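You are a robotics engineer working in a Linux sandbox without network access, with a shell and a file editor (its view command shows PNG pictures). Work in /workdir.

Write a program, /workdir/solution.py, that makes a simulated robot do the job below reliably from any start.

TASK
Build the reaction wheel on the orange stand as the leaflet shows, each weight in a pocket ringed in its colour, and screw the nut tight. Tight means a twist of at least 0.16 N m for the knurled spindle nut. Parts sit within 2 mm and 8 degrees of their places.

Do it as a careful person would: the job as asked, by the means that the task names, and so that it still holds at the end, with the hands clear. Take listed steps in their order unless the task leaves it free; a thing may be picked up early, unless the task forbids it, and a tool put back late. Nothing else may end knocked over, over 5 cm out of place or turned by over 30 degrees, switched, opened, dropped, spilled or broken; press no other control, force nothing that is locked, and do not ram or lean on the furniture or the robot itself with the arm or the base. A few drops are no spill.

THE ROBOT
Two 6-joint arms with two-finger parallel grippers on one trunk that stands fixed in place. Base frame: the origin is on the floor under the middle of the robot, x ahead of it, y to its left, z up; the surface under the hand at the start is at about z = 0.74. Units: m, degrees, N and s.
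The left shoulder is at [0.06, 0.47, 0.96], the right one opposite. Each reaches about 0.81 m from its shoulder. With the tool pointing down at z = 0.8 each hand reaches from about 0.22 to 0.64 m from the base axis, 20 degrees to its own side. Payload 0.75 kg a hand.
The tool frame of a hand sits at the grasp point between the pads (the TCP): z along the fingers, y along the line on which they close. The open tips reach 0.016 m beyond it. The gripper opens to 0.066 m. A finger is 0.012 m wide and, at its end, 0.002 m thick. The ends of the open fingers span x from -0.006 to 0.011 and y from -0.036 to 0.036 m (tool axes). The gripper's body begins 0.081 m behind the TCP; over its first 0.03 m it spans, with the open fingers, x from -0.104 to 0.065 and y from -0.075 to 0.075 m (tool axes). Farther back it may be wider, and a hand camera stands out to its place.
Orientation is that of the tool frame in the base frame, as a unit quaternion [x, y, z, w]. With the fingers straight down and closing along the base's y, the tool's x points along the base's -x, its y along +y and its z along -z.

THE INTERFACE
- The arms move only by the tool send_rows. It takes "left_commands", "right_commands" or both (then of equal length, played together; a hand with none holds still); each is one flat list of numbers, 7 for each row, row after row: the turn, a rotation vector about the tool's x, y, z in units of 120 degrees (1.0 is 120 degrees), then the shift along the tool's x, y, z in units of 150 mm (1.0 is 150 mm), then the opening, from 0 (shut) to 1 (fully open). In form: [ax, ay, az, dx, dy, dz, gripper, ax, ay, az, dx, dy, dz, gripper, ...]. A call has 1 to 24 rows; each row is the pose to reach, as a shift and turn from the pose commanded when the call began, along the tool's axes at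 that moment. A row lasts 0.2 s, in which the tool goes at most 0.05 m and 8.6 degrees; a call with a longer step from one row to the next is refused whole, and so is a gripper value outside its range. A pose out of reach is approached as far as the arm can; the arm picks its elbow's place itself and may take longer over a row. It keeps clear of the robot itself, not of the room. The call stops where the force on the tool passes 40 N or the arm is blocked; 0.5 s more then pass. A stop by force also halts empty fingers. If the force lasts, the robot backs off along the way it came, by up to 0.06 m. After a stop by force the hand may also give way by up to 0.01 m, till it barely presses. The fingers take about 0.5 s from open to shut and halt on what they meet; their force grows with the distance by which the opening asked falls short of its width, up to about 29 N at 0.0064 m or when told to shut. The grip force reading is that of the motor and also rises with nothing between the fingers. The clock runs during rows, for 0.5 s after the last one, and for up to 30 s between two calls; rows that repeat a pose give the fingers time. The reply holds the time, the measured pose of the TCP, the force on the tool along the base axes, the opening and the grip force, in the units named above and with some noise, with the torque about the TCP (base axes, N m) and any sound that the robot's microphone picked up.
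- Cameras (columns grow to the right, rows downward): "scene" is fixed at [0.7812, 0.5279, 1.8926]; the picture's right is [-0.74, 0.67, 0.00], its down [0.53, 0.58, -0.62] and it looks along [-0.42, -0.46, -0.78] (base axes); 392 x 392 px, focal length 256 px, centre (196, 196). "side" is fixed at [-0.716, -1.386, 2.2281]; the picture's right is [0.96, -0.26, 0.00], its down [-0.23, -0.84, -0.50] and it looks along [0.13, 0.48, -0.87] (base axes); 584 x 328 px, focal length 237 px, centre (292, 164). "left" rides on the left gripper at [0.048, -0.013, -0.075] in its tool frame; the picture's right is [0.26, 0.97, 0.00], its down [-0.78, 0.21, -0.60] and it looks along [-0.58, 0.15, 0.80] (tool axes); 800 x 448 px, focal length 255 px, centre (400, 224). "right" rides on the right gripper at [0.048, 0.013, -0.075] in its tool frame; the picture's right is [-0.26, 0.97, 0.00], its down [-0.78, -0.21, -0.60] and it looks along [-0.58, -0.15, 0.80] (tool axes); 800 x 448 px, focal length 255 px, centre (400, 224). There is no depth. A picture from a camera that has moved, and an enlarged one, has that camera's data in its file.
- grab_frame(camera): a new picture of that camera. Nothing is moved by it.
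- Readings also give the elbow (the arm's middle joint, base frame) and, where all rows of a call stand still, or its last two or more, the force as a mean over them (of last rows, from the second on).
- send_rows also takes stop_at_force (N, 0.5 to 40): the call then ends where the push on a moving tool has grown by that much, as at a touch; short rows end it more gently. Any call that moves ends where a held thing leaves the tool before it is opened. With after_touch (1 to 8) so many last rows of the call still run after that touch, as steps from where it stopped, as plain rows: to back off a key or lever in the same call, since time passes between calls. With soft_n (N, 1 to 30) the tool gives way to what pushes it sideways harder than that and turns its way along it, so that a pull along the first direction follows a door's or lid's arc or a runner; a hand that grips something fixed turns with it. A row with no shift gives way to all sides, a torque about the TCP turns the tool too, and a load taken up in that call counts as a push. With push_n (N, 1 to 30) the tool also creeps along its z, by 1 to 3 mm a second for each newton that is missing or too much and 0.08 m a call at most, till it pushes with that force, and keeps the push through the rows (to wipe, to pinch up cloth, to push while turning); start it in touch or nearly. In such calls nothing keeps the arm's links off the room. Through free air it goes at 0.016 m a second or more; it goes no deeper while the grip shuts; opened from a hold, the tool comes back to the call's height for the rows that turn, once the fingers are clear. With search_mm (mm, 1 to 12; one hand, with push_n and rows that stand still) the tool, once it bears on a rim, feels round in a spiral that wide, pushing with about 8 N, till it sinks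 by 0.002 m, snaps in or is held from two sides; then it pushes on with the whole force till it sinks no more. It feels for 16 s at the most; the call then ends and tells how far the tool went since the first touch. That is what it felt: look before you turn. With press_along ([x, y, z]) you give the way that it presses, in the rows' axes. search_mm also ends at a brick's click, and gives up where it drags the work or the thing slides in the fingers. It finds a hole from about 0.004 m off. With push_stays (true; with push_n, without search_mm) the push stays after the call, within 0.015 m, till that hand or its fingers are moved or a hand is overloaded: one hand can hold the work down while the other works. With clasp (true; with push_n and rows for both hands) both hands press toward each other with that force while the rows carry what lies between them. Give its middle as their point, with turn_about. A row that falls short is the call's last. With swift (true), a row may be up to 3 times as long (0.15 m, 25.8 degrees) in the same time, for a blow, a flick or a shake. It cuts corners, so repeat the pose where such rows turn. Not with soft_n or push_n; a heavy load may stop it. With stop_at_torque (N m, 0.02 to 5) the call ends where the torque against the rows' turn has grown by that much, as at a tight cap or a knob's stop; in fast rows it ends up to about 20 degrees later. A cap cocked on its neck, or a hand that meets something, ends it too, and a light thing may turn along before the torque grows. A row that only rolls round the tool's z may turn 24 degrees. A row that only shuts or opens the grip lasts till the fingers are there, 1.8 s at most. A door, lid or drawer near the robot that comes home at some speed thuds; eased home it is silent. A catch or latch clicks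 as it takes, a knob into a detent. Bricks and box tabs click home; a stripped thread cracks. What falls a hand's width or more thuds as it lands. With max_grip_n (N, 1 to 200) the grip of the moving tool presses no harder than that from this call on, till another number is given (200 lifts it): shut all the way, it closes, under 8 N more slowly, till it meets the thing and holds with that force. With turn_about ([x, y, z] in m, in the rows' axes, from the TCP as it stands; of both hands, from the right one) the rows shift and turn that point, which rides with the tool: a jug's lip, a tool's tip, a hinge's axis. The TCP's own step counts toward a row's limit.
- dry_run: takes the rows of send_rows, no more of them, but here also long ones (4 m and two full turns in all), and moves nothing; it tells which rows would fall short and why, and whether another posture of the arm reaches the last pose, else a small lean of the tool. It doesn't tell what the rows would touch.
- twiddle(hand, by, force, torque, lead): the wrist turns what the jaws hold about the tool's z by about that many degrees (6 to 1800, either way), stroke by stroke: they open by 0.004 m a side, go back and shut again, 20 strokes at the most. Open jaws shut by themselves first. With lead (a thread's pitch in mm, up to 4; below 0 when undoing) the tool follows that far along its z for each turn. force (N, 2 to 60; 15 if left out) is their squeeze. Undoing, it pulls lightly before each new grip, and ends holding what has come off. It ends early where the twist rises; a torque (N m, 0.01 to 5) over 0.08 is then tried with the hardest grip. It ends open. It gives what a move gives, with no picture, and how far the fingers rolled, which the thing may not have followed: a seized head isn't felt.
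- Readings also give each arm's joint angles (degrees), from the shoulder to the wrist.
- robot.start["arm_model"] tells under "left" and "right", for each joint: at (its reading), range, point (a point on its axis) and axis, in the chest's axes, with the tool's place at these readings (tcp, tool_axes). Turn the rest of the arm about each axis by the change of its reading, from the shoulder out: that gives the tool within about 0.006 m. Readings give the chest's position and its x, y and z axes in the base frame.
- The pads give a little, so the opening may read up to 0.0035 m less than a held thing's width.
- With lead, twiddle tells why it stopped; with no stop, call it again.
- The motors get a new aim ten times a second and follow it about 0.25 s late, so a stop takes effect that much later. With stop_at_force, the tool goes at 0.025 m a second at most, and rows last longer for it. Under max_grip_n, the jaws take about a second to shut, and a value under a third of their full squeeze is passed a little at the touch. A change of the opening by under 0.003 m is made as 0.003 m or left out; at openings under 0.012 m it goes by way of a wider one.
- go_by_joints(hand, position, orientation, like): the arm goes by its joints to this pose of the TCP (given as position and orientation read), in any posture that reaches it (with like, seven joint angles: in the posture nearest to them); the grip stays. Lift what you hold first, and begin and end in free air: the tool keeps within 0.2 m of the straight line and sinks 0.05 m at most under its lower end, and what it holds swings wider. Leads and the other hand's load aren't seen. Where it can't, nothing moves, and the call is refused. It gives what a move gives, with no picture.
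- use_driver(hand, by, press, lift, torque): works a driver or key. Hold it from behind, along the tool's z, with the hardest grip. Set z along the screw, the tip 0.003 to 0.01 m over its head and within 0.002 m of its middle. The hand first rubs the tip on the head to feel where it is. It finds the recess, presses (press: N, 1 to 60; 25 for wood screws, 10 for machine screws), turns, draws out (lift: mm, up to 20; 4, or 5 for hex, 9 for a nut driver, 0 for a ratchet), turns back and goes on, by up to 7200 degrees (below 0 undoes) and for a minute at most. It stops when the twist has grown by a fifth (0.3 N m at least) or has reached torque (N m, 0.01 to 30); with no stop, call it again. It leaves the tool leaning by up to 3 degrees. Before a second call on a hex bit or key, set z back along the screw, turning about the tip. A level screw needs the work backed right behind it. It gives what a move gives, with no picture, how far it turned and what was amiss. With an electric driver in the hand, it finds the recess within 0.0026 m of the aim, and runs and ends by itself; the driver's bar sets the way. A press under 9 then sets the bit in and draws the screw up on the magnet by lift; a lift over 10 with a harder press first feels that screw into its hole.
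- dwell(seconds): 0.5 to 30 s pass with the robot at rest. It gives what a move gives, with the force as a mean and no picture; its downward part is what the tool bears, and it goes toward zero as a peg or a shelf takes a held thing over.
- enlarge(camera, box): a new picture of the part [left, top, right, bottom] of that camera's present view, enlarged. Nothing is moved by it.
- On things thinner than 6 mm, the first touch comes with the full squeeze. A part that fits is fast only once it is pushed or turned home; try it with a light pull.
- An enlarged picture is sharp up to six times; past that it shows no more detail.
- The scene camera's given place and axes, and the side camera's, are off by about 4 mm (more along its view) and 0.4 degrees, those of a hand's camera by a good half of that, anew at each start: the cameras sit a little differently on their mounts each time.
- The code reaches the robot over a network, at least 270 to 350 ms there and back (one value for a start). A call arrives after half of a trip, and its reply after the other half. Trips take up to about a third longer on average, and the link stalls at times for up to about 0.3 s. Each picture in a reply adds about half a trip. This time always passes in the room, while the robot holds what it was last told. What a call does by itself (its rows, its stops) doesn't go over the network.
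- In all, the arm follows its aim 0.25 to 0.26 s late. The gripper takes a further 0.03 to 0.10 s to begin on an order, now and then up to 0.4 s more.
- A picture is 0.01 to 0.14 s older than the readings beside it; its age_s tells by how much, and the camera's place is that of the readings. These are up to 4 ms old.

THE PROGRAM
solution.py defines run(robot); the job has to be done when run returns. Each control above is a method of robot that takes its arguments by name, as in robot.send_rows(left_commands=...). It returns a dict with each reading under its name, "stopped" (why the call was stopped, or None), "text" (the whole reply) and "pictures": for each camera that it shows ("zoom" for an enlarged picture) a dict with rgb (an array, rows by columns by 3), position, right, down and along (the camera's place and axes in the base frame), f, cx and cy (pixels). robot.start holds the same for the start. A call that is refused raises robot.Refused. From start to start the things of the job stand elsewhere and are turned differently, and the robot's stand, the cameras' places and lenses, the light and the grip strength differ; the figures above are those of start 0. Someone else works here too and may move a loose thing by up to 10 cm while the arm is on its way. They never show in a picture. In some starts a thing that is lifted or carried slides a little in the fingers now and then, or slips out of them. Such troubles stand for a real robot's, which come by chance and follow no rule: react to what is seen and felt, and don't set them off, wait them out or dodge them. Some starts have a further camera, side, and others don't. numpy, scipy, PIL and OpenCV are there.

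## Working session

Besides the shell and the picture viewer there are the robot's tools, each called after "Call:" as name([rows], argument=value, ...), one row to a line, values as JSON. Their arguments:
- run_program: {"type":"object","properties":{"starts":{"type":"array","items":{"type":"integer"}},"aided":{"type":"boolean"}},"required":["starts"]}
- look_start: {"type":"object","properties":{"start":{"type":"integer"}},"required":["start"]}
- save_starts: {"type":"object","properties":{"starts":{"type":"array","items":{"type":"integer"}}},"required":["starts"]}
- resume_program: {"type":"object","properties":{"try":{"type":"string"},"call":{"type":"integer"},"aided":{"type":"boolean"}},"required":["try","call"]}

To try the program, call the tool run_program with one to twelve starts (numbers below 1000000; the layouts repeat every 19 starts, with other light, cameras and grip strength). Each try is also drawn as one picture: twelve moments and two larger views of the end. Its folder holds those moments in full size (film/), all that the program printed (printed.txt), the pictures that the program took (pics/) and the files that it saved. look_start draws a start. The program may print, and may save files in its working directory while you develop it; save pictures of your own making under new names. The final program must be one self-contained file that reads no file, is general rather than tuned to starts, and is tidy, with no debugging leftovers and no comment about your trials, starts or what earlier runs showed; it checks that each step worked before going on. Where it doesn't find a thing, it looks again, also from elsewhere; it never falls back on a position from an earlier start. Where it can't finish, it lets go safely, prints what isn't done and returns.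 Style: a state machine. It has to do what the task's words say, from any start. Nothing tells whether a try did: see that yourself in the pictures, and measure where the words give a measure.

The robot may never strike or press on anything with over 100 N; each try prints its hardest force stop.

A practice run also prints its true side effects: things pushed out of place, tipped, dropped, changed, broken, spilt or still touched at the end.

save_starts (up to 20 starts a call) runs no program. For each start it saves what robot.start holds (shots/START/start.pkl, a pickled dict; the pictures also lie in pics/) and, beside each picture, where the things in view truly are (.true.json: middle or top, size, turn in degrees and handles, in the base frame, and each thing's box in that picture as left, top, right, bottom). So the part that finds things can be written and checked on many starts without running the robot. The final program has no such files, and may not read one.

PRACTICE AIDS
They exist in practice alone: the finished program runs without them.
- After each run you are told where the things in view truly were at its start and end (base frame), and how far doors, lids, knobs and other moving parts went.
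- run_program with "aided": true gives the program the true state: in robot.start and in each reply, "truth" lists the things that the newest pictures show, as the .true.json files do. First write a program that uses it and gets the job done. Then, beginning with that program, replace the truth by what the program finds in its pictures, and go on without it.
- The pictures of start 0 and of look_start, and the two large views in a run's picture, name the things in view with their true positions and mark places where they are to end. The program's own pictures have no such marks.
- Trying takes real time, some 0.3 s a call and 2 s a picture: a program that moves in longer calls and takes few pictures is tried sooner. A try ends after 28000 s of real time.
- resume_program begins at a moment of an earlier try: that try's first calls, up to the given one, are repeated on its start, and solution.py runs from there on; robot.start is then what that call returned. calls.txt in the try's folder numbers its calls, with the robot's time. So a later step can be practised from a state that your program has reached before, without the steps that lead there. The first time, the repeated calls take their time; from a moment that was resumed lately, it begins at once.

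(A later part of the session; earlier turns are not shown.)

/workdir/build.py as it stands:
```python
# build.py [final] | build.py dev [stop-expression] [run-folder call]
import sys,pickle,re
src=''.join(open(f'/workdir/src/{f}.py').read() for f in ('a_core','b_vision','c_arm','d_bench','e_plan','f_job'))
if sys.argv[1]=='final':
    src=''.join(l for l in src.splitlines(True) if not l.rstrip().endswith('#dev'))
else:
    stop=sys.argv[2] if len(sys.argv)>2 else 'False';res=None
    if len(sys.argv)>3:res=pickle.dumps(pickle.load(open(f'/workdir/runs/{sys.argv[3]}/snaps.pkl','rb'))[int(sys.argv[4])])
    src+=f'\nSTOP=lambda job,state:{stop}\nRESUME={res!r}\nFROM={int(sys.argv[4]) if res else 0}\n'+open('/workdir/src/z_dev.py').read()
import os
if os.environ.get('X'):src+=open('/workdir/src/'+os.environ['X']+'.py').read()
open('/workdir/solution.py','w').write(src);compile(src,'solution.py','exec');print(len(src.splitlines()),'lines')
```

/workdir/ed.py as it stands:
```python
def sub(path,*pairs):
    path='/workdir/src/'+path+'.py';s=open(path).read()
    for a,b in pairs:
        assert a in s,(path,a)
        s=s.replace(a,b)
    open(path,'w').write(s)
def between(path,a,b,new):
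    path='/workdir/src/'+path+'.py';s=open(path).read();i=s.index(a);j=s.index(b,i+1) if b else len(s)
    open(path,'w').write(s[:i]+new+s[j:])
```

Call:
run_program(starts=[44,45,46,47,48,49,50,51,52,53,54,55], aided=true)

```text
start 44: the program ran to its end; ended at 1104 s after 827 calls; force stops 0; side effects: none; picture: runs/047_start44/film.png
truly, at the start (base frame, m): spacer ring middle [0.354, 0.202, 0.745], turned -98.0 degrees; pocketed reaction wheel middle [0.581, 0.353, 0.751], turned -62.0 degrees; brass rim weight middle [0.482, -0.045, 0.75], turned -89.0 degrees; steel rim weight middle [0.399, 0.054, 0.75], turned -77.0 degrees; aluminium rim weight middle [0.509, -0.149, 0.75], turned -64.0 degrees; steel rim weight middle [0.386, -0.097, 0.75], turned -106.0 degrees; brass rim weight middle [0.414, -0.053, 0.75], turned -73.0 degrees; steel rim weight middle [0.441, -0.094, 0.75], turned -116.0 degrees; aluminium rim weight middle [0.473, 0.017, 0.75], turned -97.0 degrees; steel rim weight middle [0.434, 0.006, 0.75], turned -79.0 degrees; clamp disc middle [0.584, -0.1, 0.746], turned -102.0 degrees; knurled spindle nut middle [0.572, 0.201, 0.747], turned -61.0 degrees
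truly, at the end (base frame, m): pocketed reaction wheel middle [0.492, 0.11, 0.805], turned -91.0 degrees; brass rim weight middle [0.492, 0.073, 0.807], turned -103.0 degrees; steel rim weight middle [0.466, 0.084, 0.807], turned -74.0 degrees; aluminium rim weight middle [0.529, 0.109, 0.807], turned -23.0 degrees; steel rim weight middle [0.518, 0.083, 0.807], turned -86.0 degrees; brass rim weight middle [0.492, 0.146, 0.807], turned -52.0 degrees; steel rim weight middle [0.519, 0.136, 0.807], turned -83.0 degrees; aluminium rim weight middle [0.455, 0.11, 0.807], turned -133.0 degrees; steel rim weight middle [0.466, 0.136, 0.807], turned -67.0 degrees; clamp disc middle [0.492, 0.109, 0.823], turned -62.0 degrees; knurled spindle nut middle [0.492, 0.11, 0.838], turned 100.0 degrees
Setback: a part slipped out of the fingers.
The wheel is built and the nut is tight.
real 879 s, cpu 44 s, 827 calls, 145 pictures

start 45: the program ran to its end; ended at 1318 s after 969 calls; force stops 0; side effects: none; picture: runs/047_start45/film.png
truly, at the start (base frame, m): spacer ring middle [0.511, 0.235, 0.745], turned -71.0 degrees; pocketed reaction wheel middle [0.471, 0.339, 0.751], turned -76.0 degrees; brass rim weight middle [0.405, -0.003, 0.75], turned -119.0 degrees; steel rim weight middle [0.544, -0.043, 0.75], turned -98.0 degrees; aluminium rim weight middle [0.554, -0.169, 0.75], turned -105.0 degrees; steel rim weight middle [0.5, -0.103, 0.75], turned -89.0 degrees; brass rim weight middle [0.353, -0.061, 0.75], turned -60.0 degrees; steel rim weight middle [0.507, -0.194, 0.75], turned -100.0 degrees; aluminium rim weight middle [0.37, 0.09, 0.75], turned -61.0 degrees; steel rim weight middle [0.393, 0.055, 0.75], turned -90.0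 degrees; clamp disc middle [0.607, -0.089, 0.746], turned -90.0 degrees; knurled spindle nut middle [0.606, 0.137, 0.747], turned -122.0 degrees
truly, at the end (base frame, m): pocketed reaction wheel middle [0.492, 0.11, 0.805], turned -86.0 degrees; brass rim weight middle [0.494, 0.073, 0.807], turned -104.0 degrees; steel rim weight middle [0.516, 0.138, 0.807], turned -61.0 degrees; aluminium rim weight middle [0.529, 0.112, 0.807], turned -60.0 degrees; steel rim weight middle [0.468, 0.082, 0.807], turned -59.0 degrees; brass rim weight middle [0.49, 0.146, 0.807], turned -30.0 degrees; steel rim weight middle [0.52, 0.086, 0.807], turned -59.0 degrees; aluminium rim weight middle [0.455, 0.107, 0.807], turned -51.0 degrees; steel rim weight middle [0.464, 0.134, 0.807], turned -74.0 degrees; clamp disc middle [0.492, 0.11, 0.823], turned -50.0 degrees; knurled spindle nut middle [0.492, 0.11, 0.838], turned 98.0 degrees
Setback: the steel weight did not go in.
The wheel is built and the nut is tight.
real 1014 s, cpu 48 s, 969 calls, 154 pictures

start 46: the program ran to its end; ended at 1350 s after 934 calls; force stops 0; side effects: none; picture: runs/047_start46/film.png
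truly, at the start (base frame, m): spacer ring middle [0.364, 0.142, 0.745], turned -110.0 degrees; pocketed reaction wheel middle [0.45, 0.333, 0.751], turned -66.0 degrees; brass rim weight middle [0.586, 0.039, 0.75], turned -60.0 degrees; steel rim weight middle [0.486, -0.048, 0.75], turned -73.0 degrees; aluminium rim weight middle [0.476, -0.175, 0.75], turned -91.0 degrees; steel rim weight middle [0.362, 0.034, 0.75], turned -88.0 degrees; brass rim weight middle [0.577, 0.004, 0.75], turned -98.0 degrees; steel rim weight middle [0.492, -0.118, 0.75], turned -112.0 degrees; steel rim weight middle [0.347, -0.009, 0.75], turned -84.0 degrees; clamp disc middle [0.599, -0.084, 0.746], turned -55.0 degrees; knurled spindle nut middle [0.566, 0.214, 0.747], turned -106.0 degrees
truly, at the end (base frame, m): pocketed reaction wheel middle [0.492, 0.11, 0.805], turned -87.0 degrees; brass rim weight middle [0.494, 0.073, 0.807], turned -34.0 degrees; steel rim weight middle [0.519, 0.085, 0.807], turned -46.0 degrees; aluminium rim weight middle [0.529, 0.111, 0.807], turned -48.0 degrees; steel rim weight middle [0.467, 0.083, 0.807], turned -75.0 degrees; brass rim weight middle [0.491, 0.147, 0.807], turned -64.0 degrees; steel rim weight middle [0.517, 0.137, 0.807], turned -88.0 degrees; aluminium rim weight middle [0.455, 0.108, 0.807], turned -98.0 degrees; steel rim weight middle [0.465, 0.135, 0.807], turned -61.0 degrees; clamp disc middle [0.491, 0.11, 0.823], turned -17.0 degrees; knurled spindle nut middle [0.492, 0.11, 0.838], turned 71.0 degrees
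Setback: a part slipped out of the fingers.
Setback: the steel weight is not between the fingers.
Setback: a part slipped out of the fingers.
Setback: a part slipped out of the fingers.
The wheel is built and the nut is tight.
real 1067 s, cpu 57 s, 934 calls, 176 pictures

start 47: the program ran to its end; ended at 1146 s after 890 calls; force stops 0; side effects: none; picture: runs/047_start47/film.png
truly, at the start (base frame, m): spacer ring middle [0.401, 0.195, 0.745], turned -58.0 degrees; pocketed reaction wheel middle [0.474, 0.363, 0.751], turned -54.0 degrees; brass rim weight middle [0.483, -0.046, 0.75], turned -104.0 degrees; steel rim weight middle [0.4, 0.04, 0.75], turned -96.0 degrees; aluminium rim weight middle [0.349, -0.05, 0.75], turned -86.0 degrees; steel rim weight middle [0.454, -0.112, 0.75], turned -104.0 degrees; brass rim weight middle [0.401, -0.095, 0.75], turned -119.0 degrees; steel rim weight middle [0.585, -0.147, 0.75], turned -116.0 degrees; steel rim weight middle [0.357, 0.023, 0.75], turned -112.0 degrees; clamp disc middle [0.602, -0.042, 0.746], turned -63.0 degrees; knurled spindle nut middle [0.676, 0.171, 0.747], turned -72.0 degrees
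truly, at the end (base frame, m): pocketed reaction wheel middle [0.492, 0.11, 0.805], turned -87.0 degrees; brass rim weight middle [0.494, 0.073, 0.807], turned -117.0 degrees; steel rim weight middle [0.465, 0.134, 0.807], turned -79.0 degrees; aluminium rim weight middle [0.455, 0.108, 0.807], turned -66.0 degrees; steel rim weight middle [0.52, 0.085, 0.807], turned -74.0 degrees; brass rim weight middle [0.49, 0.147, 0.807], turned -91.0 degrees; steel rim weight middle [0.517, 0.138, 0.807], turned -69.0 degrees; aluminium rim weight middle [0.529, 0.112, 0.807], turned -135.0 degrees; steel rim weight middle [0.467, 0.083, 0.807], turned -99.0 degrees; clamp disc middle [0.492, 0.111, 0.823], turned -51.0 degrees; knurled spindle nut middle [0.492, 0.11, 0.838], turned 123.0 degrees
The wheel is built and the nut is tight.
real 919 s, cpu 43 s, 890 calls, 147 pictures

start 48: the program ran to its end; ended at 1189 s after 838 calls; force stops 0; side effects: none; picture: runs/047_start48/film.png
truly, at the start (base frame, m): spacer ring middle [0.55, 0.251, 0.745], turned -118.0 degrees; pocketed reaction wheel middle [0.568, 0.368, 0.751], turned -86.0 degrees; brass rim weight middle [0.402, 0.042, 0.75], turned -88.0 degrees; steel rim weight middle [0.37, 0.019, 0.75], turned -64.0 degrees; aluminium rim weight middle [0.413, -0.169, 0.75], turned -116.0 degrees; steel rim weight middle [0.427, -0.095, 0.75], turned -111.0 degrees; brass rim weight middle [0.378, -0.092, 0.75], turned -109.0 degrees; steel rim weight middle [0.491, -0.108, 0.75], turned -65.0 degrees; aluminium rim weight middle [0.444, -0.024, 0.75], turned -109.0 degrees; steel rim weight middle [0.533, 0.01, 0.75], turned -111.0 degrees; clamp disc middle [0.593, -0.115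, 0.746], turned -113.0 degrees; knurled spindle nut middle [0.606, 0.136, 0.747], turned -117.0 degrees
truly, at the end (base frame, m): pocketed reaction wheel middle [0.492, 0.11, 0.805], turned -90.0 degrees; brass rim weight middle [0.492, 0.147, 0.807], turned -71.0 degrees; steel rim weight middle [0.466, 0.136, 0.807], turned -47.0 degrees; aluminium rim weight middle [0.529, 0.109, 0.807], turned -73.0 degrees; steel rim weight middle [0.466, 0.084, 0.807], turned -102.0 degrees; brass rim weight middle [0.492, 0.073, 0.807], turned -121.0 degrees; steel rim weight middle [0.518, 0.084, 0.807], turned -34.0 degrees; aluminium rim weight middle [0.455, 0.11, 0.807], turned -100.0 degrees; steel rim weight middle [0.518, 0.135, 0.807], turned -81.0 degrees; clamp disc middle [0.492, 0.111, 0.823], turned -61.0 degrees; knurled spindle nut middle [0.492, 0.11, 0.838], turned 101.0 degrees
Setback: the brass weight is not between the fingers.
The wheel is built and the nut is tight.
real 931 s, cpu 49 s, 838 calls, 155 pictures

start 49: the program ran to its end; ended at 1209 s after 860 calls; force stops 0; side effects: none; picture: runs/047_start49/film.png
truly, at the start (base frame, m): spacer ring middle [0.348, 0.186, 0.745], turned -71.0 degrees; pocketed reaction wheel middle [0.384, 0.327, 0.751], turned -53.0 degrees; brass rim weight middle [0.627, 0.078, 0.75], turned -95.0 degrees; aluminium rim weight middle [0.437, -0.181, 0.75], turned -87.0 degrees; steel rim weight middle [0.411, -0.128, 0.75], turned -58.0 degrees; brass rim weight middle [0.348, -0.106, 0.75], turned -97.0 degrees; steel rim weight middle [0.495, -0.146, 0.75], turned -82.0 degrees; aluminium rim weight middle [0.389, 0.065, 0.75], turned -86.0 degrees; steel rim weight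 middle [0.318, -0.013, 0.75], turned -70.0 degrees; clamp disc middle [0.605, -0.105, 0.746], turned -74.0 degrees; knurled spindle nut middle [0.519, 0.301, 0.747], turned -69.0 degrees
truly, at the end (base frame, m): pocketed reaction wheel middle [0.492, 0.11, 0.805], turned -88.0 degrees; brass rim weight middle [0.491, 0.146, 0.807], turned -50.0 degrees; steel rim weight middle [0.517, 0.137, 0.807], turned -63.0 degrees; aluminium rim weight middle [0.529, 0.111, 0.807], turned -38.0 degrees; steel rim weight middle [0.519, 0.084, 0.807], turned -21.0 degrees; brass rim weight middle [0.494, 0.072, 0.807], turned -76.0 degrees; steel rim weight middle [0.467, 0.082, 0.807], turned -53.0 degrees; aluminium rim weight middle [0.455, 0.108, 0.807], turned -75.0 degrees; steel rim weight middle [0.465, 0.134, 0.807], turned -37.0 degrees; clamp disc middle [0.492, 0.11, 0.823], turned -36.0 degrees; knurled spindle nut middle [0.492, 0.11, 0.838], turned 98.0 degrees
The wheel is built and the nut is tight.
real 952 s, cpu 48 s, 860 calls, 154 pictures

start 50: the program ran to its end; ended at 1140 s after 825 calls; force stops 0; side effects: none; picture: runs/047_start50/film.png
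truly, at the start (base frame, m): spacer ring middle [0.36, 0.221, 0.745], turned -64.0 degrees; pocketed reaction wheel middle [0.457, 0.357, 0.751], turned -55.0 degrees; brass rim weight middle [0.414, 0.046, 0.75], turned -64.0 degrees; steel rim weight middle [0.36, 0.022, 0.75], turned -102.0 degrees; aluminium rim weight middle [0.448, -0.114, 0.75], turned -76.0 degrees; steel rim weight middle [0.406, -0.022, 0.75], turned -95.0 degrees; brass rim weight middle [0.413, -0.134, 0.75], turned -113.0 degrees; steel rim weight middle [0.614, -0.016, 0.75], turned -88.0 degrees; aluminium rim weight middle [0.548, -0.011, 0.75], turned -106.0 degrees; steel rim weight middle [0.438, -0.013, 0.75], turned -96.0 degrees; clamp disc middle [0.576, -0.109, 0.746], turned -87.0 degrees; knurled spindle nut middle [0.518, 0.254, 0.747], turned -101.0 degrees; leaflet middle [0.766, 0.202, 0.873], turned -89.0 degrees
truly, at the end (base frame, m): pocketed reaction wheel middle [0.492, 0.11, 0.805], turned -94.0 degrees; brass rim weight middle [0.494, 0.147, 0.807], turned -51.0 degrees; steel rim weight middle [0.468, 0.138, 0.807], turned -89.0 degrees; aluminium rim weight middle [0.455, 0.112, 0.807], turned -56.0 degrees; steel rim weight middle [0.464, 0.086, 0.807], turned -87.0 degrees; brass rim weight middle [0.49, 0.073, 0.807], turned -104.0 degrees; steel rim weight middle [0.52, 0.134, 0.807], turned -52.0 degrees; aluminium rim weight middle [0.529, 0.107, 0.807], turned -77.0 degrees; steel rim weight middle [0.516, 0.083, 0.807], turned -87.0 degrees; clamp disc middle [0.492, 0.11, 0.823], turned -43.0 degrees; knurled spindle nut middle [0.492, 0.11, 0.838], turned 72.0 degrees
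Setback: the brass weight is not between the fingers.
The wheel is built and the nut is tight.
real 883 s, cpu 49 s, 825 calls, 150 pictures

start 51: the program ran to its end; ended at 1323 s after 962 calls; force stops 0; side effects: none; picture: runs/047_start51/film.png
truly, at the start (base frame, m): spacer ring middle [0.392, 0.191, 0.745], turned -82.0 degrees; pocketed reaction wheel middle [0.427, 0.346, 0.751], turned -23.0 degrees; brass rim weight middle [0.574, 0.018, 0.75], turned -110.0 degrees; steel rim weight middle [0.385, 0.108, 0.75], turned -128.0 degrees; aluminium rim weight middle [0.338, -0.044, 0.75], turned -86.0 degrees; steel rim weight middle [0.511, -0.076, 0.75], turned -67.0 degrees; brass rim weight middle [0.459, -0.093, 0.75], turned -121.0 degrees; steel rim weight middle [0.552, -0.024, 0.75], turned -94.0 degrees; aluminium rim weight middle [0.475, -0.003, 0.75], turned -88.0 degrees; steel rim weight middle [0.391, 0.033, 0.75], turned -89.0 degrees; clamp disc middle [0.583, -0.103, 0.746], turned -83.0 degrees; knurled spindle nut middle [0.587, 0.186, 0.747], turned -71.0 degrees
truly, at the end (base frame, m): pocketed reaction wheel middle [0.492, 0.11, 0.805], turned -88.0 degrees; brass rim weight middle [0.494, 0.073, 0.807], turned -85.0 degrees; steel rim weight middle [0.465, 0.135, 0.807], turned -117.0 degrees; aluminium rim weight middle [0.455, 0.108, 0.807], turned -64.0 degrees; steel rim weight middle [0.519, 0.085, 0.807], turned -33.0 degrees; brass rim weight middle [0.49, 0.147, 0.807], turned -83.0 degrees; steel rim weight middle [0.517, 0.137, 0.807], turned -56.0 degrees; aluminium rim weight middle [0.529, 0.111, 0.807], turned -61.0 degrees; steel rim weight middle [0.467, 0.082, 0.807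], turned -78.0 degrees; clamp disc middle [0.492, 0.11, 0.823], turned -39.0 degrees; knurled spindle nut middle [0.492, 0.11, 0.838], turned 113.0 degrees
Setback: the red weight is not between the fingers.
The wheel is built and the nut is tight.
real 1024 s, cpu 54 s, 962 calls, 163 pictures

start 52: the program ran to its end; ended at 1097 s after 754 calls; force stops 0; side effects: none; picture: runs/047_start52/film.png
truly, at the start (base frame, m): spacer ring middle [0.375, 0.116, 0.745], turned -67.0 degrees; pocketed reaction wheel middle [0.498, 0.334, 0.751], turned -21.0 degrees; brass rim weight middle [0.396, -0.073, 0.75], turned -118.0 degrees; steel rim weight middle [0.423, -0.007, 0.75], turned -61.0 degrees; aluminium rim weight middle [0.371, -0.141, 0.75], turned -103.0 degrees; steel rim weight middle [0.536, -0.107, 0.75], turned -111.0 degrees; brass rim weight middle [0.418, -0.109, 0.75], turned -72.0 degrees; steel rim weight middle [0.405, -0.164, 0.75], turned -65.0 degrees; aluminium rim weight middle [0.605, 0.093, 0.75], turned -83.0 degrees; steel rim weight middle [0.465, -0.061, 0.75], turned -79.0 degrees; clamp disc middle [0.609, -0.031, 0.746], turned -94.0 degrees; knurled spindle nut middle [0.589, 0.196, 0.747], turned -101.0 degrees
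truly, at the end (base frame, m): pocketed reaction wheel middle [0.492, 0.11, 0.805], turned -88.0 degrees; brass rim weight middle [0.491, 0.146, 0.807], turned -93.0 degrees; steel rim weight middle [0.465, 0.135, 0.807], turned -45.0 degrees; aluminium rim weight middle [0.529, 0.11, 0.807], turned -64.0 degrees; steel rim weight middle [0.517, 0.136, 0.807], turned -69.0 degrees; brass rim weight middle [0.493, 0.073, 0.807], turned -52.0 degrees; steel rim weight middle [0.519, 0.084, 0.807], turned -28.0 degrees; aluminium rim weight middle [0.455, 0.108, 0.807], turned -51.0 degrees; steel rim weight middle [0.467, 0.083, 0.807], turned -90.0 degrees; clamp disc middle [0.492, 0.109, 0.823], turned -37.0 degrees; knurled spindle nut middle [0.492, 0.11, 0.838], turned 72.0 degrees
The wheel is built and the nut is tight.
real 897 s, cpu 42 s, 754 calls, 141 pictures

start 53: the program ran to its end; ended at 1326 s after 929 calls; force stops 0; side effects: none; picture: runs/047_start53/film.png
truly, at the start (base frame, m): spacer ring middle [0.366, 0.127, 0.745], turned -80.0 degrees; pocketed reaction wheel middle [0.539, 0.349, 0.751], turned -61.0 degrees; brass rim weight middle [0.398, -0.005, 0.75], turned -118.0 degrees; steel rim weight middle [0.393, 0.057, 0.75], turned -97.0 degrees; aluminium rim weight middle [0.333, -0.149, 0.75], turned -103.0 degrees; steel rim weight middle [0.603, -0.017, 0.75], turned -68.0 degrees; brass rim weight middle [0.568, 0.025, 0.75], turned -110.0 degrees; steel rim weight middle [0.484, -0.143, 0.75], turned -117.0 degrees; aluminium rim weight middle [0.506, -0.02, 0.75], turned -107.0 degrees; steel rim weight middle [0.446, -0.061, 0.75], turned -97.0 degrees; clamp disc middle [0.593, -0.093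, 0.746], turned -71.0 degrees; knurled spindle nut middle [0.541, 0.245, 0.747], turned -100.0 degrees
truly, at the end (base frame, m): pocketed reaction wheel middle [0.492, 0.11, 0.805], turned -93.0 degrees; brass rim weight middle [0.494, 0.146, 0.807], turned -100.0 degrees; steel rim weight middle [0.468, 0.137, 0.807], turned -86.0 degrees; aluminium rim weight middle [0.455, 0.111, 0.807], turned -70.0 degrees; steel rim weight middle [0.52, 0.134, 0.807], turned -30.0 degrees; brass rim weight middle [0.49, 0.073, 0.807], turned -86.0 degrees; steel rim weight middle [0.517, 0.083, 0.807], turned -86.0 degrees; aluminium rim weight middle [0.529, 0.107, 0.807], turned -77.0 degrees; steel rim weight middle [0.465, 0.085, 0.807], turned -87.0 degrees; clamp disc middle [0.492, 0.11, 0.823], turned -36.0 degrees; knurled spindle nut middle [0.492, 0.11, 0.838], turned 74.0 degrees
The wheel is built and the nut is tight.
real 1051 s, cpu 50 s, 929 calls, 152 pictures

start 54: the program ran to its end; ended at 1128 s after 853 calls; force stops 0; side effects: none; picture: runs/047_start54/film.png
truly, at the start (base frame, m): spacer ring middle [0.517, 0.274, 0.745], turned -60.0 degrees; pocketed reaction wheel middle [0.41, 0.351, 0.751], turned -78.0 degrees; brass rim weight middle [0.411, 0.001, 0.75], turned -67.0 degrees; steel rim weight middle [0.444, 0.002, 0.75], turned -118.0 degrees; aluminium rim weight middle [0.323, -0.046, 0.75], turned -61.0 degrees; steel rim weight middle [0.453, -0.105, 0.75], turned -115.0 degrees; brass rim weight middle [0.35, 0.021, 0.75], turned -92.0 degrees; steel rim weight middle [0.488, -0.105, 0.75], turned -79.0 degrees; aluminium rim weight middle [0.432, -0.033, 0.75], turned -124.0 degrees; steel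 rim weight middle [0.47, -0.064, 0.75], turned -63.0 degrees; clamp disc middle [0.589, -0.076, 0.746], turned -85.0 degrees; knurled spindle nut middle [0.578, 0.24, 0.747], turned -91.0 degrees; leaflet middle [0.745, 0.218, 0.873], turned -97.0 degrees
truly, at the end (base frame, m): pocketed reaction wheel middle [0.492, 0.11, 0.805], turned -94.0 degrees; brass rim weight middle [0.49, 0.073, 0.807], turned -61.0 degrees; steel rim weight middle [0.468, 0.138, 0.807], turned -130.0 degrees; aluminium rim weight middle [0.455, 0.112, 0.807], turned -44.0 degrees; steel rim weight middle [0.52, 0.133, 0.807], turned -90.0 degrees; brass rim weight middle [0.495, 0.146, 0.807], turned -76.0 degrees; steel rim weight middle [0.516, 0.082, 0.807], turned -52.0 degrees; aluminium rim weight middle [0.529, 0.107, 0.807], turned 178.0 degrees; steel rim weight middle [0.464, 0.085, 0.807], turned -46.0 degrees; clamp disc middle [0.492, 0.11, 0.823], turned -44.0 degrees; knurled spindle nut middle [0.492, 0.11, 0.838], turned 65.0 degrees
Setback: the red weight is not between the fingers.
Setback: a part slipped out of the fingers.
The wheel is built and the nut is tight.
real 879 s, cpu 47 s, 853 calls, 151 pictures

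start 55: the program ran to its end; ended at 1383 s after 950 calls; force stops 0; side effects: none; picture: runs/047_start55/film.png
truly, at the start (base frame, m): spacer ring middle [0.449, 0.235, 0.745], turned -63.0 degrees; pocketed reaction wheel middle [0.524, 0.349, 0.751], turned -90.0 degrees; steel rim weight middle [0.45, 0.003, 0.75], turned -74.0 degrees; aluminium rim weight middle [0.563, -0.132, 0.75], turned -122.0 degrees; steel rim weight middle [0.592, -0.044, 0.75], turned -64.0 degrees; brass rim weight middle [0.434, -0.108, 0.75], turned -68.0 degrees; steel rim weight middle [0.499, -0.065, 0.75], turned -109.0 degrees; aluminium rim weight middle [0.46, -0.042, 0.75], turned -125.0 degrees; steel rim weight middle [0.384, 0.075, 0.75], turned -121.0 degrees; clamp disc middle [0.615, 0.027, 0.746], turned -88.0 degrees; knurled spindle nut middle [0.614, 0.229, 0.747], turned -63.0 degrees
truly, at the end (base frame, m): spacer ring middle [0.492, 0.11, 0.789], turned -91.0 degrees; pocketed reaction wheel middle [0.492, 0.11, 0.805], turned -94.0 degrees; brass rim weight middle [0.49, 0.073, 0.807], turned -56.0 degrees; steel rim weight middle [0.467, 0.138, 0.807], turned -62.0 degrees; aluminium rim weight middle [0.529, 0.108, 0.807], turned -86.0 degrees; steel rim weight middle [0.52, 0.134, 0.807], turned -29.0 degrees; brass rim weight middle [0.494, 0.147, 0.807], turned -38.0 degrees; steel rim weight middle [0.517, 0.082, 0.807], turned -84.0 degrees; aluminium rim weight middle [0.455, 0.112, 0.807], turned -142.0 degrees; steel rim weight middle [0.465, 0.086, 0.807], turned -121.0 degrees; clamp disc middle [0.492, 0.109, 0.823], turned -15.0 degrees; knurled spindle nut middle [0.492, 0.11, 0.838], turned 108.0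 degrees
The wheel is built and the nut is tight.
real 1044 s, cpu 54 s, 950 calls, 157 pictures
```

```bash
cd /workdir && for s in 46 48 50 51 54; do echo "--- $s"; grep -B7 -A3 "not between" runs/047_start$s/log.txt | grep -v "^    " | cut -c1-190; done; grep -B22 -A3 "did not go in" runs/047_start45/log.txt | cut -c1-150
```

```text
--- 46
  #71 wheel wheel q 0.93 seen 0.79 off [-0.  -0.6 -0.9] [-0.1  0.   0.2]
  #72 check steel weight q 0.73 seen 1.00 off [-0.  -0.   1.1] [-1.1 -0.6 -0. ]
== CHOOSE call 394 t561
  plan right steel weight [ 492.7 -118.3  740. ] cost 100.3 lean 15 joints [38.6 46.5 76.5  1.  43.6 -5.4] [379.8  14.1 740. ]
== APPROACH call 394 t561
== GRASP call 397 t566
  #73 grasp steel weight q 0.00 seen 1.00 off [-6.  -4.8  0. ] [0. 0. 0.]
SETBACK 400 the steel weight is not between the fingers
== RECOVER call 400 t566
  lost at [ 493.1 -117.   788.1] 0.0265 [('brass rim', None, [0.014, 0.014, 0.02]), ('steel rim', None, [0.014, 0.014, 0.02]), ('aluminium', None, [0.014, 0.014, 0.02]), ('steel rim', None, 
== SEARCH call 404 t566
--- 48
  #57 wheel wheel q 0.96 seen 0.87 off [ 0.5 -0.1 -0.8] [0.  0.  0.2]
  #58 check red weight q 0.96 seen 1.00 off [-0.  -0.6  0.8] [-2.  -0.7 -0. ]
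== CHOOSE call 283 t398
  plan left brass weight [377.8 -91.9 740. ] cost 2.8 lean 20 joints [-61.4  61.6  46.7   2.2  51.2   0.3] None
== APPROACH call 283 t398
== GRASP call 285 t401
  #59 grasp brass weight q 0.00 seen 1.00 off [0. 6. 0.] [0. 0. 0.]
SETBACK 288 the brass weight is not between the fingers
== RECOVER call 288 t406
  lost at [378.1 -91.3 789. ] 0.0269 [('brass rim', None, [0.014, 0.014, 0.02]), ('steel rim', None, [0.014, 0.014, 0.02]), ('aluminium', None, [0.014, 0.014, 0.02]), ('steel rim', None, [0.
== SEARCH call 292 t414
--- 50
  #72 wheel wheel q 0.95 seen 0.69 off [ 0.5 -0.  -0.4] [-0.   0.   0.8]
  #73 check red weight q 0.94 seen 1.00 off [ 0.4 -0.6  1.6] [-1.6 -0.4  0. ]
== CHOOSE call 394 t536
  plan right brass weight [ 413.5 -134.4  740. ] cost 100.2 lean 15 joints [43.8 36.  97.6 -1.  33.3 -3.2] [337.1 -16.7 740. ]
== APPROACH call 394 t536
== GRASP call 397 t541
  #74 grasp brass weight q 0.03 seen 1.00 off [5.2 5.5 0. ] [ 0.  0. -0.]
SETBACK 400 the brass weight is not between the fingers
== RECOVER call 400 t541
  lost at [ 414.2 -132.1  788.7] 0.0267 [('brass rim', None, [0.014, 0.014, 0.02]), ('steel rim', None, [0.014, 0.014, 0.02]), ('aluminium', None, [0.014, 0.014, 0.02]), ('steel rim', None, 
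== SEARCH call 404 t541
--- 51
  #57 wheel wheel q 0.95 seen 0.86 off [ 0.2  0.7 -0.7] [-0.  0.  0.]
  #58 check steel weight q 0.96 seen 1.00 off [-0.  -0.6  2.1] [-2.1 -0.5 -0. ]
== CHOOSE call 300 t407
  plan left red weight [476.1  -4.3 740. ] cost 6.8 lean 25 joints [-54.5  59.9  51.7  22.9  52.7 -53.8] None
== APPROACH call 300 t407
== GRASP call 302 t410
  #59 grasp red weight q 0.00 seen 1.00 off [-4.8 -6.   0. ] [0. 0. 0.]
SETBACK 305 the red weight is not between the fingers
== RECOVER call 305 t415
  lost at [476.   -1.7 786.9] 0.0268 [('brass rim', None, [0.014, 0.014, 0.02]), ('steel rim', None, [0.014, 0.014, 0.02]), ('aluminium', None, [0.014, 0.014, 0.02]), ('steel rim', None, [0.
== SEARCH call 309 t422
--- 54
  #62 wheel wheel q 0.92 seen 0.75 off [ 0.2 -1.  -0.1] [ 0.  -0.  -0.6]
  #63 check steel weight q 1.00 seen 1.00 off [0.1 0.2 1.6] [-0.1 -0.8 -0. ]
== CHOOSE call 344 t448
  plan left red weight [431.4 -32.8 740. ] cost 1.7 lean 20 joints [-55.1  56.6  56.8   3.7  46.5  -0.8] None
== APPROACH call 344 t448
== GRASP call 346 t451
  #64 grasp red weight q 0.00 seen 1.00 off [2.4 6.  0. ] [0. 0. 0.]
SETBACK 349 the red weight is not between the fingers
== RECOVER call 349 t456
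  lost at [433.7 -31.2 789. ] 0.027 [('brass rim', None, [0.014, 0.014, 0.02]), ('steel rim', None, [0.014, 0.014, 0.02]), ('steel rim', None, [0.014, 0.014, 0.02]), ('brass rim', None, [0.0
== SEARCH call 353 t462
    288 m  -0.5   0.9 z  76.6 (  9.1) lvl  76.8 load -1.5 sink  0.0 g 0.3 sw 0.0 trim [-1.9 -0.5] rot [ 0.  -0.5 -0. ]
    289 m  -0.6   0.7 z  72.7 (  5.2) lvl  73.3 load -0.8 sink  3.5 g 0.3 sw 0.0 trim [-2.3 -0.8] rot [ 0.3 -0.3  0.1]
    290 m  -0.0  -0.1 z  72.4 (  4.9) lvl  73.3 load  0.1 sink  0.0 g 0.3 sw 0.0 trim [-2.5 -1.3] rot [ 0.2 -0.3 -0.3]
    291 m   0.7  -0.7 z  70.9 (  3.4) lvl  69.9 load -0.1 sink  3.4 g 0.3 sw 0.0 trim [-2.5 -1.3] rot [ 0.  -0.4 -0.3]
    292 m  -0.5  -0.6 z  70.4 (  2.9) lvl  69.9 load -0.8 sink  0.0 g 0.3 sw 0.0 trim [-2.3 -0.7] rot [ 0.  -0.1 -0.2]
    293 m   0.7  -0.4 z  70.4 (  2.9) lvl  69.9 load -1.6 sink  0.0 g 0.3 sw 0.0 trim [-2.  -1.1] rot [ 0.1 -0.4 -0. ]
    294 m  -1.3  -0.3 z  69.8 (  2.3) lvl  69.9 load -1.3 sink  0.0 g 0.3 sw 0.0 trim [-1.9 -0.5] rot [-0.1  0.1 -0. ]
    295 m  -1.0   0.1 z  69.8 (  2.3) lvl  69.9 load -1.3 sink  0.0 g 0.3 sw 0.0 trim [-1.9 -1.5] rot [0.1 0.  0.2]
    296 m  -1.0   0.1 z  69.8 (  2.3) lvl  69.9 load -1.6 sink  0.0 g 0.3 sw 0.0 trim [-1.9 -2.3] rot [0.1 0.  0.2]
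    297 m  -0.8   0.1 z  69.8 (  2.3) lvl  69.9 load -0.8 sink  0.0 g 0.3 sw 0.0 trim [-1.9 -3.1] rot [ 0.1 -0.1  0.2]
    298 m   0.6   0.5 z  68.4 (  0.9) lvl  68.3 load -0.5 sink  1.6 g 0.3 sw 0.0 trim [-1.9 -3.7] rot [ 0.  -0.2  0.2]
    299 m   0.8   0.3 z  68.2 (  0.7) lvl  66.8 load -0.1 sink  1.5 g 0.3 sw 0.0 trim [-2.1 -3.2] rot [-0.1 -0.3  0.2]
    300 m   0.7  -0.0 z  67.3 ( -0.2) lvl  64.0 load  2.7 sink  2.8 g 0.3 sw 0.0 trim [-2.1 -2.6] rot [-0.1 -0.2  0.2]
    301 m   0.5   0.1 z  66.9 ( -0.6) lvl  63.1 load  3.3 sink  0.9 g 0.0 sw 0.0 trim [-2.1 -2.6] rot [-0.1 -0.   0.2]
    302 m   0.7   0.3 z  65.9 ( -1.6) lvl  62.6 load  4.8 sink  0.5 g 0.0 sw 1.0 trim [-2.1 -2.6] rot [ 0.1  0.  -0.1]
    303 m   0.7   0.3 z  65.9 ( -1.6) lvl  63.1 load  4.4 sink -0.6 g 0.0 sw 0.0 trim [-2.1 -2.6] rot [ 0.1  0.  -0.1]
    304 m   0.8   0.4 z  65.8 ( -1.7) lvl  63.4 load  5.1 sink -0.3 g 0.0 sw 0.0 trim [-2.1 -2.6] rot [ 0.1  0.  -0.1]
    305 m   1.1   0.3 z  65.8 ( -1.7) lvl  64.2 load  4.3 sink -0.8 g 0.0 sw 1.0 trim [-2.1 -2.6] rot [ 0.1 -0.1 -0. ]
    306 m   1.6   0.5 z  65.9 ( -1.6) lvl  64.4 load  6.4 sink -0.2 g 0.0 sw 1.5 trim [-2.1 -2.6] rot [-0.1 -0.2  0.1]
    307 m   0.9   0.4 z  66.0 ( -1.5) lvl  66.1 load  2.1 sink -1.7 g 0.0 sw 1.5 trim [-2.1 -2.6] rot [ 0.1 -0.1 -0. ]
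    308 m   1.1   0.4 z  65.9 ( -1.6) lvl  64.7 load  5.3 sink  1.3 g 0.0 sw 1.5 trim [-2.1 -2.6] rot [-0. -0. -0.]
  #54 held steel weight q 0.96 seen 0.77 foot [ 5.9 -0.1 25.9] change [-0.7  0.1 -0.4] [ 0.  -2.7 -0. ] gap 0.0126 33.0
SETBACK 310 the steel weight did not go in
== MOUNT call 310 t433
  #55 held steel weight q 0.95 seen 0.76 foot [ 5.9 -0.2 26. ] change [-0.  -0.   0.1] [-0.   0.2  0. ] gap 0.0126 33.1
  #56 wheel wheel q 0.90 seen 0.41 off [-0.3  0.3  0. ] [-0.1  0.1 -1. ]
```

```bash
cd /workdir && python3 - <<'E'
from ed import sub
sub('f_job',("f'the {kind.name} is not between the fingers'","f'the {kind.name} could not be taken'"),("'the nut is not between the fingers'","'the nut could not be gripped'"))
E
cp -r src src_047; X=x14 python3 build.py dev "job.setbacks>20"
```

```text
2001 lines
```

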